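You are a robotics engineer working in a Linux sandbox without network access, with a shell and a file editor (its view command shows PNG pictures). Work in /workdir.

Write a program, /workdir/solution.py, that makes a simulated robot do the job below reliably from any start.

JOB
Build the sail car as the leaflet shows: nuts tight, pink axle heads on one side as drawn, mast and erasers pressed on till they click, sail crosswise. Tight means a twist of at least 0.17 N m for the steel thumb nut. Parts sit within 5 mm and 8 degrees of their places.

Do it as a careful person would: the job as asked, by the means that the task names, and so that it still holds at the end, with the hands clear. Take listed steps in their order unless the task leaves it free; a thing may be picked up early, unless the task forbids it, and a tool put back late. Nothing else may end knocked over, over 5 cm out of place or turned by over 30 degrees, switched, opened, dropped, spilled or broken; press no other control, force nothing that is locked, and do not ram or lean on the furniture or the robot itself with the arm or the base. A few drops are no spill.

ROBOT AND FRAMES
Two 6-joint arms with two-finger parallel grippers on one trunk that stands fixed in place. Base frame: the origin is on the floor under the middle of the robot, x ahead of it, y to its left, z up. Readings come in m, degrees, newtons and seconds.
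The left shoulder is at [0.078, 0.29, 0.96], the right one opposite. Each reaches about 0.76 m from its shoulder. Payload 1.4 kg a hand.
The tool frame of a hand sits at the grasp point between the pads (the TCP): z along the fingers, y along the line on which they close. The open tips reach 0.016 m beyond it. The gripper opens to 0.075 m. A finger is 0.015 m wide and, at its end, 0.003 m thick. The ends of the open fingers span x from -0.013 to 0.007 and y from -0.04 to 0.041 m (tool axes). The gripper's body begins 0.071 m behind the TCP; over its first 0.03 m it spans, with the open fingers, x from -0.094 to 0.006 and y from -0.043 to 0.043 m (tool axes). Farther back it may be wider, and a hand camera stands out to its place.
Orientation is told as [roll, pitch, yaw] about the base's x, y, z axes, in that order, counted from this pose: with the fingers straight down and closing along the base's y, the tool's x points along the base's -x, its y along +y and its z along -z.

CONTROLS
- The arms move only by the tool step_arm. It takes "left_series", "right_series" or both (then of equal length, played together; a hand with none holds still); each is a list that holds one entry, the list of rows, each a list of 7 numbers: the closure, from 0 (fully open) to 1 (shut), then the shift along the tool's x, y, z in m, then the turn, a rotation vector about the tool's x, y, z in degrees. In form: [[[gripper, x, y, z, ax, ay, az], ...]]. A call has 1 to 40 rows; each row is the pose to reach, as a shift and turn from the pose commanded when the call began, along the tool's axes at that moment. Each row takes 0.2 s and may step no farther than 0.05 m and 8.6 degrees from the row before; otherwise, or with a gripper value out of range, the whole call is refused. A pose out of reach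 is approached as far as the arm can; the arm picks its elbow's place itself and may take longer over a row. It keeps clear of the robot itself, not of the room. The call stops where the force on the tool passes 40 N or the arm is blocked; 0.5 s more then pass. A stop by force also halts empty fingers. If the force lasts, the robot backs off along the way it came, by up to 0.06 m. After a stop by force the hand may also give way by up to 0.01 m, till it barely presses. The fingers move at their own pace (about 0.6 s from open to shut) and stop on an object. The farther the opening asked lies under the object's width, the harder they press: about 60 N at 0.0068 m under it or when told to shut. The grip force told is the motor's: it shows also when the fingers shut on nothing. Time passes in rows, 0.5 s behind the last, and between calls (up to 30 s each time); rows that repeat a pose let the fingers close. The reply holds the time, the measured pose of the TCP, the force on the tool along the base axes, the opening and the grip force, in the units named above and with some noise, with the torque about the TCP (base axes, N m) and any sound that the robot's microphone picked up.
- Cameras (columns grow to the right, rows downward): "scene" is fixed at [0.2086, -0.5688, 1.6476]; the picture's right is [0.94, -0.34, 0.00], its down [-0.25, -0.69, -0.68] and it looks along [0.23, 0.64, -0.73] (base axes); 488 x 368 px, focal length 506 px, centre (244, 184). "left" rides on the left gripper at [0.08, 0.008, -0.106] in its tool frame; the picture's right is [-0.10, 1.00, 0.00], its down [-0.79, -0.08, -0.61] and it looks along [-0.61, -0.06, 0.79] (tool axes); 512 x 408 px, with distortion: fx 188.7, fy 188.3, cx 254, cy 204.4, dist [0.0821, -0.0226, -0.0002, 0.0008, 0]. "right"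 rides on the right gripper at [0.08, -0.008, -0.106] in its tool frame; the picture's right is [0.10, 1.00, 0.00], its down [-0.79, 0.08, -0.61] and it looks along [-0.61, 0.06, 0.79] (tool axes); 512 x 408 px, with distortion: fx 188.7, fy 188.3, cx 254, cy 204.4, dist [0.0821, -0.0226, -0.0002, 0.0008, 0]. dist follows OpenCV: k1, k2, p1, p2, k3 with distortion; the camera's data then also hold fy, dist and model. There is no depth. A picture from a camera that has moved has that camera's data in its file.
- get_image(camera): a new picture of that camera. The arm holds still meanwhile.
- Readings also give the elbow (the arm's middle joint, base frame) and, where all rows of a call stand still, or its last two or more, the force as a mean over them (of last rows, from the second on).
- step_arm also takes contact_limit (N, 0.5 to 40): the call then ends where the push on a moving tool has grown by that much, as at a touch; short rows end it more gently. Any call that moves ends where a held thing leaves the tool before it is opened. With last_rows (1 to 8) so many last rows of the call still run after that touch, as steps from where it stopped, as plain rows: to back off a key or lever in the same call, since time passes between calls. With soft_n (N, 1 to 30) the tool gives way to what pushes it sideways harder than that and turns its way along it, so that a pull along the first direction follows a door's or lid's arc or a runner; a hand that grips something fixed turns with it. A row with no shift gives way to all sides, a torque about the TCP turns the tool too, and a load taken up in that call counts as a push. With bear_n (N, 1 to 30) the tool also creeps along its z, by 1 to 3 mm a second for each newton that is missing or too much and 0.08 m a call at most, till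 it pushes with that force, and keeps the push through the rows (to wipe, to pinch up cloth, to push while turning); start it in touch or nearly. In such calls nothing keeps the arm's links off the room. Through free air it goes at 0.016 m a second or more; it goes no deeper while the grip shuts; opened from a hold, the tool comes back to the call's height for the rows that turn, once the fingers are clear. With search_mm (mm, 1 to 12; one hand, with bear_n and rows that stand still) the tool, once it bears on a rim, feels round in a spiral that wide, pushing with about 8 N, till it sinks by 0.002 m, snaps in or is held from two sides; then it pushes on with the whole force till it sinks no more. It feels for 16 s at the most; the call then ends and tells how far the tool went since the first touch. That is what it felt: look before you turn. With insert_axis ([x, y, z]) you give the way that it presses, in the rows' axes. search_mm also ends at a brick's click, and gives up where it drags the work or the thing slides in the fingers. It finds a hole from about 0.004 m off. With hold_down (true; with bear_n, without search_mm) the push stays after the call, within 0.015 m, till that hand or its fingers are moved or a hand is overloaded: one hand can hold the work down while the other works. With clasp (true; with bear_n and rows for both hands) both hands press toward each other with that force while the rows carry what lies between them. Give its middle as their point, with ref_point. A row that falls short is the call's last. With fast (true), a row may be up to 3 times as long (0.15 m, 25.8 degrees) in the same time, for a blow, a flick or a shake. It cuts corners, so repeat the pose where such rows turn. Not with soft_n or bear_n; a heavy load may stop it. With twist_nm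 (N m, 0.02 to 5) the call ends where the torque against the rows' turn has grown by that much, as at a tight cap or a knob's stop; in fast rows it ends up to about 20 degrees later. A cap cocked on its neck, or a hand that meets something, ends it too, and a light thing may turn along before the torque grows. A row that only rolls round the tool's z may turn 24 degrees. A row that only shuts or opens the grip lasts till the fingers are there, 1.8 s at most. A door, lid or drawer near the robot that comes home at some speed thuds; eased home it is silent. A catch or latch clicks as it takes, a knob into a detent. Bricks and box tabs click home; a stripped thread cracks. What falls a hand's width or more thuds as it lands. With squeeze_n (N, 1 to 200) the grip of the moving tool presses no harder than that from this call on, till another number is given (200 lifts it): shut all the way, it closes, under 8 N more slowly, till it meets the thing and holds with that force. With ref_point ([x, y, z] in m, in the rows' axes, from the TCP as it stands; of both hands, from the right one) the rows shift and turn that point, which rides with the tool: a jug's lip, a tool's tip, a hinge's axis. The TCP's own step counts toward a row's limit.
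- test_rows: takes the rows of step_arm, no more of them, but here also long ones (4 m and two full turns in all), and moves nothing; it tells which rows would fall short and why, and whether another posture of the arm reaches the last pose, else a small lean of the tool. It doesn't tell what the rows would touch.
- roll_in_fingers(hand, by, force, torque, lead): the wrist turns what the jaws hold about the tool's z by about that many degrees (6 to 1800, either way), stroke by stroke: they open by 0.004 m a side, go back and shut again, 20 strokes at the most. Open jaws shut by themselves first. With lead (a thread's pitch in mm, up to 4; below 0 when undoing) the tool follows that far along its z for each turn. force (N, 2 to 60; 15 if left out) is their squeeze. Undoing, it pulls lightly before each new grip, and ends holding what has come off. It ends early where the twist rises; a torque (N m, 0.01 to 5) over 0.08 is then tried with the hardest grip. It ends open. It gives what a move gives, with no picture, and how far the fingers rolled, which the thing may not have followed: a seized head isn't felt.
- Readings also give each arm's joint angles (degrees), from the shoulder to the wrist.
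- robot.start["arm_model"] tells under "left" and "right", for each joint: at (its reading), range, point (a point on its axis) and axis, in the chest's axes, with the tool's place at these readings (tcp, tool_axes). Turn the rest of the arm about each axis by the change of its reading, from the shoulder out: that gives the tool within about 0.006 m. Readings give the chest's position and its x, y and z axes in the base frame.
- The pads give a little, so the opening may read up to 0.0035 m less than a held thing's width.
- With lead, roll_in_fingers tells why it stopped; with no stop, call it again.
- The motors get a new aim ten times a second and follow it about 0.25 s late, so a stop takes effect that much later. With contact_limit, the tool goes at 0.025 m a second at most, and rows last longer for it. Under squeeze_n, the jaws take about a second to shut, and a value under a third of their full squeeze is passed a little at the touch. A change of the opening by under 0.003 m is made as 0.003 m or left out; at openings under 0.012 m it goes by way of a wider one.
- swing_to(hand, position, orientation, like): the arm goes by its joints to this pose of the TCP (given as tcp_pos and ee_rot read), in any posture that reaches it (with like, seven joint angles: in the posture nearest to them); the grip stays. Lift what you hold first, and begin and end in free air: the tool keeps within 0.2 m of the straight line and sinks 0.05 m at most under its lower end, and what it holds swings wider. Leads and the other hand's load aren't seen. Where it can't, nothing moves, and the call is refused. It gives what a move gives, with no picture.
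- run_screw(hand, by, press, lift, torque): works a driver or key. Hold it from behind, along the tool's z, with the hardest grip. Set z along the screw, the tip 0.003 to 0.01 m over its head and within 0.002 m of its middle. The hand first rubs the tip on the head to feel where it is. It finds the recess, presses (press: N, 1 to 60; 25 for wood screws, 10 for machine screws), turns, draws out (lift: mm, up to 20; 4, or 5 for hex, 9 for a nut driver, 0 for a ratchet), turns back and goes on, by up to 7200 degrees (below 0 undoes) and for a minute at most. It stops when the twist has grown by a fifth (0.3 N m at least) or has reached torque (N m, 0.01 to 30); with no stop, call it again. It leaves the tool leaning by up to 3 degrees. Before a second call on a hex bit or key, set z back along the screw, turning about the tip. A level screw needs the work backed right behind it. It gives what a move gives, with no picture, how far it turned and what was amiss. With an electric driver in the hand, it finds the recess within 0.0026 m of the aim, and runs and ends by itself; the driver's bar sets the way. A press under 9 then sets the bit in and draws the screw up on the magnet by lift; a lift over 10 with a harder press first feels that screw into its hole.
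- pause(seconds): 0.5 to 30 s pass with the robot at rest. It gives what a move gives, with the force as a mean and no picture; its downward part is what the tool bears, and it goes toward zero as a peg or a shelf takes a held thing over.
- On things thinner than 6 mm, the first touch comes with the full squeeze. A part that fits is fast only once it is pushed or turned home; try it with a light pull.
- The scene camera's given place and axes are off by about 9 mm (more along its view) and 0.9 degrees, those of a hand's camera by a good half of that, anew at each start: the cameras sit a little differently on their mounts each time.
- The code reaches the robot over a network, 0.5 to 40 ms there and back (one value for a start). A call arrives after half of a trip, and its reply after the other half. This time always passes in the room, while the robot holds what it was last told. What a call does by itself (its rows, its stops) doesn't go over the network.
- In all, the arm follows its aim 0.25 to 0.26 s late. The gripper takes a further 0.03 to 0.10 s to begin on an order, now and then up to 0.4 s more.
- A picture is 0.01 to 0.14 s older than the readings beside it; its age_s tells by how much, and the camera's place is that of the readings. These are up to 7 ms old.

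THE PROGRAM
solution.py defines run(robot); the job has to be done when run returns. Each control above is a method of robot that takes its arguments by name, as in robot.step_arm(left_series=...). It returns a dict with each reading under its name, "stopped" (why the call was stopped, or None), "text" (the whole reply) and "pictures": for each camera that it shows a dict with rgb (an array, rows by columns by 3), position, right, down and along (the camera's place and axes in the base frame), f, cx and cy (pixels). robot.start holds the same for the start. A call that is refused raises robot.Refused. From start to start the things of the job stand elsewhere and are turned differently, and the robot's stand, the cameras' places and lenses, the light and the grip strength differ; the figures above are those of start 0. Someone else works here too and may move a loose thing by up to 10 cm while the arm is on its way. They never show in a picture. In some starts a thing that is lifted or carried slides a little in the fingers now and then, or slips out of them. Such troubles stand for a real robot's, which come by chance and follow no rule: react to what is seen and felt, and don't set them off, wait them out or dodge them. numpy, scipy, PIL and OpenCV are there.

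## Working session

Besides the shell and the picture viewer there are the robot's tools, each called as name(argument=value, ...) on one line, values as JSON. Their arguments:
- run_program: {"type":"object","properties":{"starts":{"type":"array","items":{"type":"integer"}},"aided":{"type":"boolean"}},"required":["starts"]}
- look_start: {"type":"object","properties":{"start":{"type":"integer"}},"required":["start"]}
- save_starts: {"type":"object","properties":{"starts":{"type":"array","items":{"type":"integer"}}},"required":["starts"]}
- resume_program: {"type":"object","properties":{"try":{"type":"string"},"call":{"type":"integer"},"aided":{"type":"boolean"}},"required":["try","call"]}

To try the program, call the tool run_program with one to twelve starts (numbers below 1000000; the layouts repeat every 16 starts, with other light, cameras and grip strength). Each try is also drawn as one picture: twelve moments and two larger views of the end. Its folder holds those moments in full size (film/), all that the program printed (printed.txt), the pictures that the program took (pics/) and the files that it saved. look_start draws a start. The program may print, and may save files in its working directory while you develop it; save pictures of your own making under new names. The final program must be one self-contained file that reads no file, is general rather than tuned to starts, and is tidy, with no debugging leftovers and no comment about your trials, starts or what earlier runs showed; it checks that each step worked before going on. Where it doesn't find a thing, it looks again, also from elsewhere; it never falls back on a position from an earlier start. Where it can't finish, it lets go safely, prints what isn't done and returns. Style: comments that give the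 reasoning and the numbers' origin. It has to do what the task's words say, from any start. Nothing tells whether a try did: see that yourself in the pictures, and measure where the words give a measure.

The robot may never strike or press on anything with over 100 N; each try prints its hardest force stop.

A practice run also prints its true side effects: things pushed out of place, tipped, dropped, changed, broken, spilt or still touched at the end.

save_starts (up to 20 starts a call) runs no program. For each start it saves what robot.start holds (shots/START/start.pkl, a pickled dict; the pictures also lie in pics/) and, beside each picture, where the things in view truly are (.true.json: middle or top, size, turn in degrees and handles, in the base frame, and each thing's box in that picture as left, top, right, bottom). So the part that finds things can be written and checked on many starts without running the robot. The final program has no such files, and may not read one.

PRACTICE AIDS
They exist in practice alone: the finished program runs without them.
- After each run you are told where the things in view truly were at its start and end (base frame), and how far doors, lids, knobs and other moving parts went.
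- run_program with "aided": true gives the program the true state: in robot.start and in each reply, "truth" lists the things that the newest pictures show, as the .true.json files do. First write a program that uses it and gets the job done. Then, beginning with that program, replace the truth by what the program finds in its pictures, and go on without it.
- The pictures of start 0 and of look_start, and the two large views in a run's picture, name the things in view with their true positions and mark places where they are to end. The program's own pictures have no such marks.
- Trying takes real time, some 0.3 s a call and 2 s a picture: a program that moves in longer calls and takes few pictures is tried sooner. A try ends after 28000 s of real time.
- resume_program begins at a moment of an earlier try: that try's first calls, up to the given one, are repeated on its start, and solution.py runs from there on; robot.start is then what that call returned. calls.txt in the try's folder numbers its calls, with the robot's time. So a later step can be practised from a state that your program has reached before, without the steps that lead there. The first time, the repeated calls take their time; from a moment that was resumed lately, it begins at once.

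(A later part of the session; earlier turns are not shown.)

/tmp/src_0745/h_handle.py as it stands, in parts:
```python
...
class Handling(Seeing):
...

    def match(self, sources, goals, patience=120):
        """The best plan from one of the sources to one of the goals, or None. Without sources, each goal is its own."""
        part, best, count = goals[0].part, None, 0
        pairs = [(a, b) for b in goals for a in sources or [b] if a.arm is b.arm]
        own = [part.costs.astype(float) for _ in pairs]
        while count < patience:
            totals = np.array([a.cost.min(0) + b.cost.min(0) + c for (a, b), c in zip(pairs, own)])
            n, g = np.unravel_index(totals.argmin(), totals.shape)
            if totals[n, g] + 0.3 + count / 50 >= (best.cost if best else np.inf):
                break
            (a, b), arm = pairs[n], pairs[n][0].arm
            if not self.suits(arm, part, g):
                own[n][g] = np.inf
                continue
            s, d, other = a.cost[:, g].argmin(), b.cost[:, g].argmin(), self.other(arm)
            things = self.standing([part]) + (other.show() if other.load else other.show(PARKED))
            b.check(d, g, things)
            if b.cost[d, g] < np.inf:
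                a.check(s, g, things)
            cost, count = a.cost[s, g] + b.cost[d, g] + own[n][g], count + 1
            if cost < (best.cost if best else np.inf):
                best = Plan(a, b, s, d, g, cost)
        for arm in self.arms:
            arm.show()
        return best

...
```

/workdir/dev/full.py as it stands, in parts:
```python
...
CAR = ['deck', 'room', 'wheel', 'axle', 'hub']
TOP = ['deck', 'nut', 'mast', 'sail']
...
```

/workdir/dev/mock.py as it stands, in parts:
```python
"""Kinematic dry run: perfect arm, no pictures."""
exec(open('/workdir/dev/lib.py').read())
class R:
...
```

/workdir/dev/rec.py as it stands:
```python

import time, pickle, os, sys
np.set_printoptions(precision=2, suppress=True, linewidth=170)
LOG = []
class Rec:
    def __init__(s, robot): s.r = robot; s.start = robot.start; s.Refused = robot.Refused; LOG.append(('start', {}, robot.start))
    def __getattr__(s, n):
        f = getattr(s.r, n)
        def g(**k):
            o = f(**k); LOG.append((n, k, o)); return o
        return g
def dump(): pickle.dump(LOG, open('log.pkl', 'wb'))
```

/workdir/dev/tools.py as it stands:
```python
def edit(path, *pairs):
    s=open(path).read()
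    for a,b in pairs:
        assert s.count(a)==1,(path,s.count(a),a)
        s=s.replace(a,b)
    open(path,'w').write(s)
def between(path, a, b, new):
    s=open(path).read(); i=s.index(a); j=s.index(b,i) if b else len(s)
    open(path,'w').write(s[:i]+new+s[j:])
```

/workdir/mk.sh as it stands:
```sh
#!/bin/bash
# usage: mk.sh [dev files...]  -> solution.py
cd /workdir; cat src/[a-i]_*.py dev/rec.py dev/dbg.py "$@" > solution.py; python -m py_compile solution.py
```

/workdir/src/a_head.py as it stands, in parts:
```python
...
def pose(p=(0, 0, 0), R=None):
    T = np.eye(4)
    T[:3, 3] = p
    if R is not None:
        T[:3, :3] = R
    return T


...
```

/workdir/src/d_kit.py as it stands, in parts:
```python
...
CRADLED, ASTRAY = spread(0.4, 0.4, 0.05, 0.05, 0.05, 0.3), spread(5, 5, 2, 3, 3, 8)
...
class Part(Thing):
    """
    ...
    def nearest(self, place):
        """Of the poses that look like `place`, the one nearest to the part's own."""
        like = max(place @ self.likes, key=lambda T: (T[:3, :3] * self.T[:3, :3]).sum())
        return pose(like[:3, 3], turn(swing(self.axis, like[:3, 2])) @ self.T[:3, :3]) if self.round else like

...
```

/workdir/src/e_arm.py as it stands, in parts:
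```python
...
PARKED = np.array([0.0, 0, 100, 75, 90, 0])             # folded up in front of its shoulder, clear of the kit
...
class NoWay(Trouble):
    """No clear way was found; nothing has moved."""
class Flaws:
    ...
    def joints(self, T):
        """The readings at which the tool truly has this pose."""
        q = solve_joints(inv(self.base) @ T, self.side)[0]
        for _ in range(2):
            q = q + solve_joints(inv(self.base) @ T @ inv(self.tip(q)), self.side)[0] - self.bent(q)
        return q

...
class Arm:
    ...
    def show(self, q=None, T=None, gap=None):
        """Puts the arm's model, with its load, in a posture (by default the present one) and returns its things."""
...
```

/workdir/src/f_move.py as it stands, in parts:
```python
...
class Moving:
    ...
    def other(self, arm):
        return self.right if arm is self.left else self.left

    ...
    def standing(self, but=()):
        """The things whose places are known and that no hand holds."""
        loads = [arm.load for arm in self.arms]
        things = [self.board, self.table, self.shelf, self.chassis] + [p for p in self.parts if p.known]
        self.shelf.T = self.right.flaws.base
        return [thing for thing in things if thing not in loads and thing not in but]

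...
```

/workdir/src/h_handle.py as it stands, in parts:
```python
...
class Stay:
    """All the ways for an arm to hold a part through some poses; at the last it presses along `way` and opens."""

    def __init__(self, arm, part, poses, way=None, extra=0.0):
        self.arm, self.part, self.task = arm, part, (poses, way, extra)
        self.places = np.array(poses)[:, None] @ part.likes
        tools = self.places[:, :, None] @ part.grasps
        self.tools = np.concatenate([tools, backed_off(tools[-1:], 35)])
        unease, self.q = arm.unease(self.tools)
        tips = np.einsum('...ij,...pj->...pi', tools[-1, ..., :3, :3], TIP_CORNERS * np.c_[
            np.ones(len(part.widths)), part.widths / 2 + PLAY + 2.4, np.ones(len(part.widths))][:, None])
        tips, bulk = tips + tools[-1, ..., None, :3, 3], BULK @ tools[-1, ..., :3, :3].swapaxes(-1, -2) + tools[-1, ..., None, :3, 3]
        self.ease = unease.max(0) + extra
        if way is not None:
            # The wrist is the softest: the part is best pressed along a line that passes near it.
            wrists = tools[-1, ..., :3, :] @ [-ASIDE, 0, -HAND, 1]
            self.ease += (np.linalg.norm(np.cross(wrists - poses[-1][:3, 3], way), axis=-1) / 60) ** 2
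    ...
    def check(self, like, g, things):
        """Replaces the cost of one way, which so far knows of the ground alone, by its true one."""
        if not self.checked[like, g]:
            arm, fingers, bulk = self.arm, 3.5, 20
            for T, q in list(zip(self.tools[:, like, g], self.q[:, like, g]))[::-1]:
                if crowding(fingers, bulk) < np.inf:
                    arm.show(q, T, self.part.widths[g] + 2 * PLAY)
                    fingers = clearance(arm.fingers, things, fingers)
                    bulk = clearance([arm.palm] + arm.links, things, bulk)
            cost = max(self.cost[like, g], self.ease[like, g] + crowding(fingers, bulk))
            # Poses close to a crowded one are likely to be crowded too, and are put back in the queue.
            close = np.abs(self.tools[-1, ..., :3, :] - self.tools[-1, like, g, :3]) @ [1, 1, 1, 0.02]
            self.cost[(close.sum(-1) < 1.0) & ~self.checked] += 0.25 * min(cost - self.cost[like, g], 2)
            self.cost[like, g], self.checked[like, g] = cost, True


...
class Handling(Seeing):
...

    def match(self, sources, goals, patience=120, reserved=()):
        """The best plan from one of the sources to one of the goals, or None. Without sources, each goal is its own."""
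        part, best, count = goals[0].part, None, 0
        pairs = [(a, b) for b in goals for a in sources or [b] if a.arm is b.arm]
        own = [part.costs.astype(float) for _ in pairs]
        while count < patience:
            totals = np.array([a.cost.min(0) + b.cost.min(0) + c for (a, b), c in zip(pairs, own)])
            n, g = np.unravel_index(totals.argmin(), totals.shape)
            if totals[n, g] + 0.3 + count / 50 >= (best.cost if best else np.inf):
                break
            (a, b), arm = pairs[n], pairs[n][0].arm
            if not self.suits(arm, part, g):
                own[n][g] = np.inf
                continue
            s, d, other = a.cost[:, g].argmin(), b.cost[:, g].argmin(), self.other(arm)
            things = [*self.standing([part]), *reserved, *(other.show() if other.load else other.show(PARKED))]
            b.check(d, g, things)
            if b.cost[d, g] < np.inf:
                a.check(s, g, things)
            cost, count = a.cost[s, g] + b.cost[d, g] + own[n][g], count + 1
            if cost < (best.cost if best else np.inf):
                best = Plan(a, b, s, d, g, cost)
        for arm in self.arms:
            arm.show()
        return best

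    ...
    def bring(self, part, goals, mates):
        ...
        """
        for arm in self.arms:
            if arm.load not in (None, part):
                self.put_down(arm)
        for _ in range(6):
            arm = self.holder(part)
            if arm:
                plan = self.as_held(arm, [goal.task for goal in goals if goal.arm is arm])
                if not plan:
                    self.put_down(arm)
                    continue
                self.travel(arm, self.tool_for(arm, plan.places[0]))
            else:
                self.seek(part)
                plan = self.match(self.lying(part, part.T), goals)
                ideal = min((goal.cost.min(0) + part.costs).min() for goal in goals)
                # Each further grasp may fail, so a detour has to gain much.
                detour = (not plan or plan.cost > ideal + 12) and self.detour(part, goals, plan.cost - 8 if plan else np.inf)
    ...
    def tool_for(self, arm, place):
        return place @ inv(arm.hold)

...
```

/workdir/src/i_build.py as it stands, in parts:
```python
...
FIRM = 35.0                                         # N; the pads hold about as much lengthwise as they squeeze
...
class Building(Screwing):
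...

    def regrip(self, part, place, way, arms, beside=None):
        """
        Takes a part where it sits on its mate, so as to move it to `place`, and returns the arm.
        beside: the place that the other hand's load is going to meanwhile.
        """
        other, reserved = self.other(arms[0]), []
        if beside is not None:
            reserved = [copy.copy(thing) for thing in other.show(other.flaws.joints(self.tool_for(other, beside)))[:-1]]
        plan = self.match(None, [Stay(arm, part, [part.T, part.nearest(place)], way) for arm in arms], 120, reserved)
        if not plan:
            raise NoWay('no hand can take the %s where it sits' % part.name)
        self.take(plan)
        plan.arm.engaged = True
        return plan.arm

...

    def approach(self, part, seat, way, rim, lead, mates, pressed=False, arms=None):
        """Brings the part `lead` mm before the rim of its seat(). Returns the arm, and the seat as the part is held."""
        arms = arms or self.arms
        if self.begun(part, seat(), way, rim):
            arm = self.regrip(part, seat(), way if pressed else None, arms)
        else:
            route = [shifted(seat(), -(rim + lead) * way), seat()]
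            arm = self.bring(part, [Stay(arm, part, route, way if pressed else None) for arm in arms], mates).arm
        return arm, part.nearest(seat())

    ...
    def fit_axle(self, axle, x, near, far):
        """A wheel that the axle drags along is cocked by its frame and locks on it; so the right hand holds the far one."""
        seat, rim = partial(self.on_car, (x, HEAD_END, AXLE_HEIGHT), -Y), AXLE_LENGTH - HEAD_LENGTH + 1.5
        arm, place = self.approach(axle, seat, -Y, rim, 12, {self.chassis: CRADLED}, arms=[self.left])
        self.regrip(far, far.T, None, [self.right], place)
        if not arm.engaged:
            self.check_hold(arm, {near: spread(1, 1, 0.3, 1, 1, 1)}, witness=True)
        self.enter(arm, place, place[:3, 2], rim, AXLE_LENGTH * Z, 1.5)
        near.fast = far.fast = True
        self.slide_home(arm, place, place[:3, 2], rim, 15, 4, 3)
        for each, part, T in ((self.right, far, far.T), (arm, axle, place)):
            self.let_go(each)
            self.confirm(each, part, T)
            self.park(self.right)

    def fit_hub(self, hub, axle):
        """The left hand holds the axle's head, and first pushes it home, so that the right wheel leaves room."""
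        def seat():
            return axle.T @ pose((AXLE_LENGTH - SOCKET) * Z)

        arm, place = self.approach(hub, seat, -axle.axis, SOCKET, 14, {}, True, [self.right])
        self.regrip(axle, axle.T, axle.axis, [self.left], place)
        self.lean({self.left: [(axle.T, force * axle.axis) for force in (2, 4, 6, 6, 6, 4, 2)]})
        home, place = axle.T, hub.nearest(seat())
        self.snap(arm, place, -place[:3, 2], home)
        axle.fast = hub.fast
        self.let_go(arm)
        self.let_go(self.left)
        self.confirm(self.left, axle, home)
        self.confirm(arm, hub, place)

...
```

```bash
cd /workdir; cat > /tmp/ed5.py <<'E'
import sys; sys.path.insert(0,'/workdir/dev')
from tools import *
P='src/i_build.py'
between(P,'    def regrip(','        if not plan:\n            raise NoWay(\'no hand can take','''    def room_for(self, arm, T):
        """The room that an arm will take up with its tool in this pose."""
        things = [copy.copy(thing) for thing in arm.show(arm.flaws.joints(T), T) if thing is not arm.load]
        arm.show()
        return things

    def regrip(self, part, place, way, arms, reserved=()):
        """Takes a part where it sits on its mate, so as to move it to `place`. Returns the arm."""
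        plan = self.match(None, [Stay(arm, part, [part.T, part.nearest(place)], way, 0, reserved) for arm in arms])
''')
edit(P,("mates, pressed=False, arms=None):","mates, pressed=False, arms=None, reserved=()):"),
("arm = self.regrip(part, seat(), way if pressed else None, arms)","arm = self.regrip(part, seat(), way if pressed else None, arms, reserved)"),
("way if pressed else None) for arm in arms], mates).arm","way if pressed else None, 0, reserved) for arm in arms], mates).arm"),
("""        arm, place = self.approach(axle, seat, -Y, rim, 12, {self.chassis: CRADLED}, arms=[self.left])
        self.regrip(far, far.T, None, [self.right], place)
""","""        hold = self.match(None, [Stay(self.right, far, [far.T])])
        reserved = self.room_for(self.right, hold.places[0] @ hold.grasp) if hold else []
        arm, place = self.approach(axle, seat, -Y, rim, 12, {self.chassis: CRADLED}, False, [self.left], reserved)
        self.regrip(far, far.T, None, [self.right], self.room_for(arm, self.tool_for(arm, place)))
"""),
("[self.left], place)","[self.left], self.room_for(arm, self.tool_for(arm, place)))"))
edit('src/h_handle.py',("def match(self, sources, goals, patience=120, reserved=()):","def match(self, sources, goals, patience=120):"),
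("things = [*self.standing([part]), *reserved, *(other.show() if other.load else other.show(PARKED))]","things = self.standing([part]) + (other.show() if other.load else other.show(PARKED))"),
("""    \"\"\"All the ways for an arm to hold a part through some poses; at the last it presses along `way` and opens.\"\"\"

    def __init__(self, arm, part, poses, way=None, extra=0.0):
        self.arm, self.part, self.task = arm, part, (poses, way, extra)
""","""    \"\"\"
    All the ways for an arm to hold a part through some poses; at the last it presses along `way` and opens.
    extra: a cost on top. reserved: things that stand for the room that the other arm is going to need.
    \"\"\"

    def __init__(self, arm, part, poses, way=None, extra=0.0, reserved=()):
        self.arm, self.part, self.task = arm, part, (poses, way, extra, reserved)
"""),
("arm, fingers, bulk = self.arm, 3.5, 20","arm, things, fingers, bulk = self.arm, [*things, *self.task[3]], 3.5, 20"))
E
python /tmp/ed5.py; timeout 560 python dev/mock.py "[14,0,1,5,6]" axle,hub 2>&1 | grep -v "stroke\|press\|cpu.*sim [0-9]*$" | cut -c1-150 | sed 's/src z\[[^]]*\]//; s/g \[[^]]*\]//' | head -60
```

```text
LAYOUT 14 (0.448, 0.145)
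    axle left cost 1.8  dst z[-0.37  0.   -0.93] at [-139.  330.    8.] q[-26.  50.  91.  59.  99. -24.] 
    axle left cost 6.1  dst z[-0.26 -0.64 -0.72] at [-58.  71.  26.] q[  2.  44.  94.  60.  49. -88.] 
    wheel right cost 0.9  dst z[ 0.34  0.   -0.94] at [-58. -48.  26.] q[ 53.  56.  61.  50. 106.  51.] 
    axle left cost 6.9  dst z[ 0.75 -0.17 -0.63] at [58. 71. 26.] q[  3.  37. 138. -45.  82.  92.] 
    wheel right cost 7.5  dst z[ 0.65  0.   -0.76] at [ 58. -48.  26.] q[ 48.  62.  55.  33. 119.  40.] 
    hub eraser right cost 10.9  dst z[ 0.41  0.77 -0.49] at [-58. -61.  26.] q[ 48.  39. 132. -51.  78. -54.] 
    axle left cost 16.5  dst z[-0.   -0.64 -0.77] at [-58.  71.  26.] q[-10.  41. 116.  31.  51.  78.] 
    hub eraser right cost 12.8  dst z[ 0.44  0.5  -0.75] at [ 58. -61.  26.] q[ 42.  49.  90.  -0.  85. -55.] 
    axle left cost 16.4  dst z[ 0.   -0.64 -0.77] at [58. 71. 26.] q[-7. 59. 78. 48. 50. 81.] 
LAYOUT 0 (0.498, 0.095)
    axle left cost 5.3  dst z[ 0.75 -0.17 -0.63] at [-58.  71.  26.] q[ 15.  34. 151. -56.  92. 100.] 
    wheel right cost 3.0  dst z[ 0.33  0.   -0.94] at [-58. -48.  26.] q[ 44.  54.  65.  47. 103.  43.] 
    axle left cost 6.6  dst z[ 0.75 -0.17 -0.63] at [58. 71. 26.] q[ 10.  43. 123. -37.  88.  97.] 
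    wheel right cost 5.3  dst z[ 0.64  0.   -0.77] at [ 58. -48.  26.] q[ 40.  62.  56.  29. 115.  33.] 
    hub eraser right cost 11.1  dst z[ 0.41  0.77 -0.49] at [-58. -61.  26.] q[ 36.  39. 131. -48.  68. -61.] 
    axle left cost 16.6  dst z[-0.   -0.64 -0.77] at [-58.  71.  26.] q[ -1.  46. 105.  30.  50.  89.] 
    hub eraser right cost 11.8  dst z[ 0.44  0.5  -0.75] at [ 58. -61.  26.] q[ 24.  54.  91.  -4.  74. 112.] g [-13.   0.  20
    axle left cost 16.7  dst z[ 0.01 -0.64 -0.77] at [58. 71. 26.] q[-1. 68. 60. 53. 50. 89.] 
LAYOUT 1 (0.498, 0.045)
    axle left cost 5.2  dst z[-0.   -0.64 -0.77] at [-58.  71.  26.] q[ 17.  38. 104.  25.  52. -69.] 
    wheel right cost 0.2  dst z[ 0.34  0.   -0.94] at [-58. -48.  26.] q[ 40.  46.  80.  39. 103.  38.] 
    axle left cost 5.3  dst z[ 0.26 -0.64 -0.72] at [58. 71. 26.] q[ 14.  47.  93.  11.  56. -74.] 
    wheel right cost 2.1  dst z[ 0.64  0.   -0.77] at [ 58. -48.  26.] q[ 36.  53.  73.  20. 112.  29.] 
    hub eraser right cost 10.8  dst z[ 0.    0.64 -0.77] at [-58. -61.  26.] q[ 18.  46. 105.  14.  53. 113.] g [-12.   0.  17
    axle left cost 17.1  dst z[ 0.   -0.64 -0.77] at [-58.  71.  26.] q[  7.  45. 107.  22.  50.  99.] 
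    hub eraser right cost 10.6  dst z[ 0.44  0.5  -0.75] at [ 58. -61.  26.] q[ 18.  51.  97.  -5.  70. 107.] g [-13.   0.  20
    axle left cost 16.8  dst z[ 0.   -0.64 -0.77] at [58. 71. 26.] q[ 5. 67. 62. 47. 50. 97.] 
LAYOUT 5 (0.448, 0.045)
    axle left cost 6.3  dst z[-0.15 -0.5  -0.85] at [-58.  71.  26.] q[ 21.  37. 103.  38.  59. -66.] 
    wheel right cost 0.6  dst z[ 0.17  0.   -0.99] at [-58. -48.  26.] q[41. 46. 80. 47. 96. 41.] 
    axle left cost 5.6  dst z[ 0.75 -0.17 -0.63] at [58. 71. 26.] q[ 20.  40. 132. -42.  96. 103.] 
    wheel right cost 5.7  dst z[ 0.49  0.   -0.87] at [ 58. -48.  26.] q[ 37.  51.  73.  32. 107.  33.] 
    hub eraser right cost 11.2  dst z[ 0.41  0.77 -0.49] at [-58. -61.  26.] q[ 34.  33. 148. -59.  66. -62.] 
    axle left cost 16.9  dst z[-0.   -0.64 -0.77] at [-58.  71.  26.] q[  8.  39. 121.  14.  50. 100.] 
    hub eraser right cost 11.0  dst z[ 0.44  0.5  -0.75] at [ 58. -61.  26.] q[ 21.  44. 112. -14.  72. 109.] g [-13.   0.  20
    axle left cost 16.7  dst z[ 0.01 -0.64 -0.77] at [58. 71. 26.] q[ 6. 56. 85. 34. 50. 97.] 
LAYOUT 6 (0.448, 0.095)
    axle left cost 5.6  dst z[ 0.63 -0.17 -0.75] at [-58.  71.  26.] q[ 17.  23. 156. -40.  91. 103.] 
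    wheel right cost 3.0  dst z[ 0.17  0.   -0.99] at [-58. -48.  26.] q[46. 54. 65. 54. 97. 45.] 
    axle left cost 5.2  dst z[ 0.75 -0.17 -0.63] at [58. 71. 26.] q[ 12.  38. 135. -45.  89.  98.] 
    wheel right cost 6.1  dst z[ 0.5   0.   -0.87] at [ 58. -48.  26.] q[ 42.  59.  59.  39. 110.  38.] 
    hub eraser right cost 11.0  dst z[ 0.41  0.77 -0.49] at [-58. -61.  26.] q[ 42.  36. 141. -56.  73. -58.] 
    axle left cost 16.7  dst z[-0.   -0.64 -0.77] at [-58.  71.  26.] q[ -1.  39. 120.  22.  50.  89.] 
    hub eraser right cost 12.6  dst z[ 0.43  0.5  -0.75] at [ 58. -61.  26.] q[ 27.  47. 106. -12.  75. 114.] g [-13.   0.  20
    axle left cost 16.8  dst z[-0.   -0.64 -0.77] at [58. 71. 26.] q[-1. 57. 82. 42. 50. 89.] 
```

```bash
cd /workdir; ls -la runs/019_start20/log.pkl; free -m; df -h . | tail -1; ./mk.sh dev/full.py
```

```text
-rw-r--r-- 1 agent agent 74699242 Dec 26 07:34 runs/019_start20/log.pkl
               total        used        free      shared  buff/cache   available
Mem:            3984         339        3600          13         267        3645
Swap:              0           0           0
/dev/vda        252G  2.4G   79G   3% /
```

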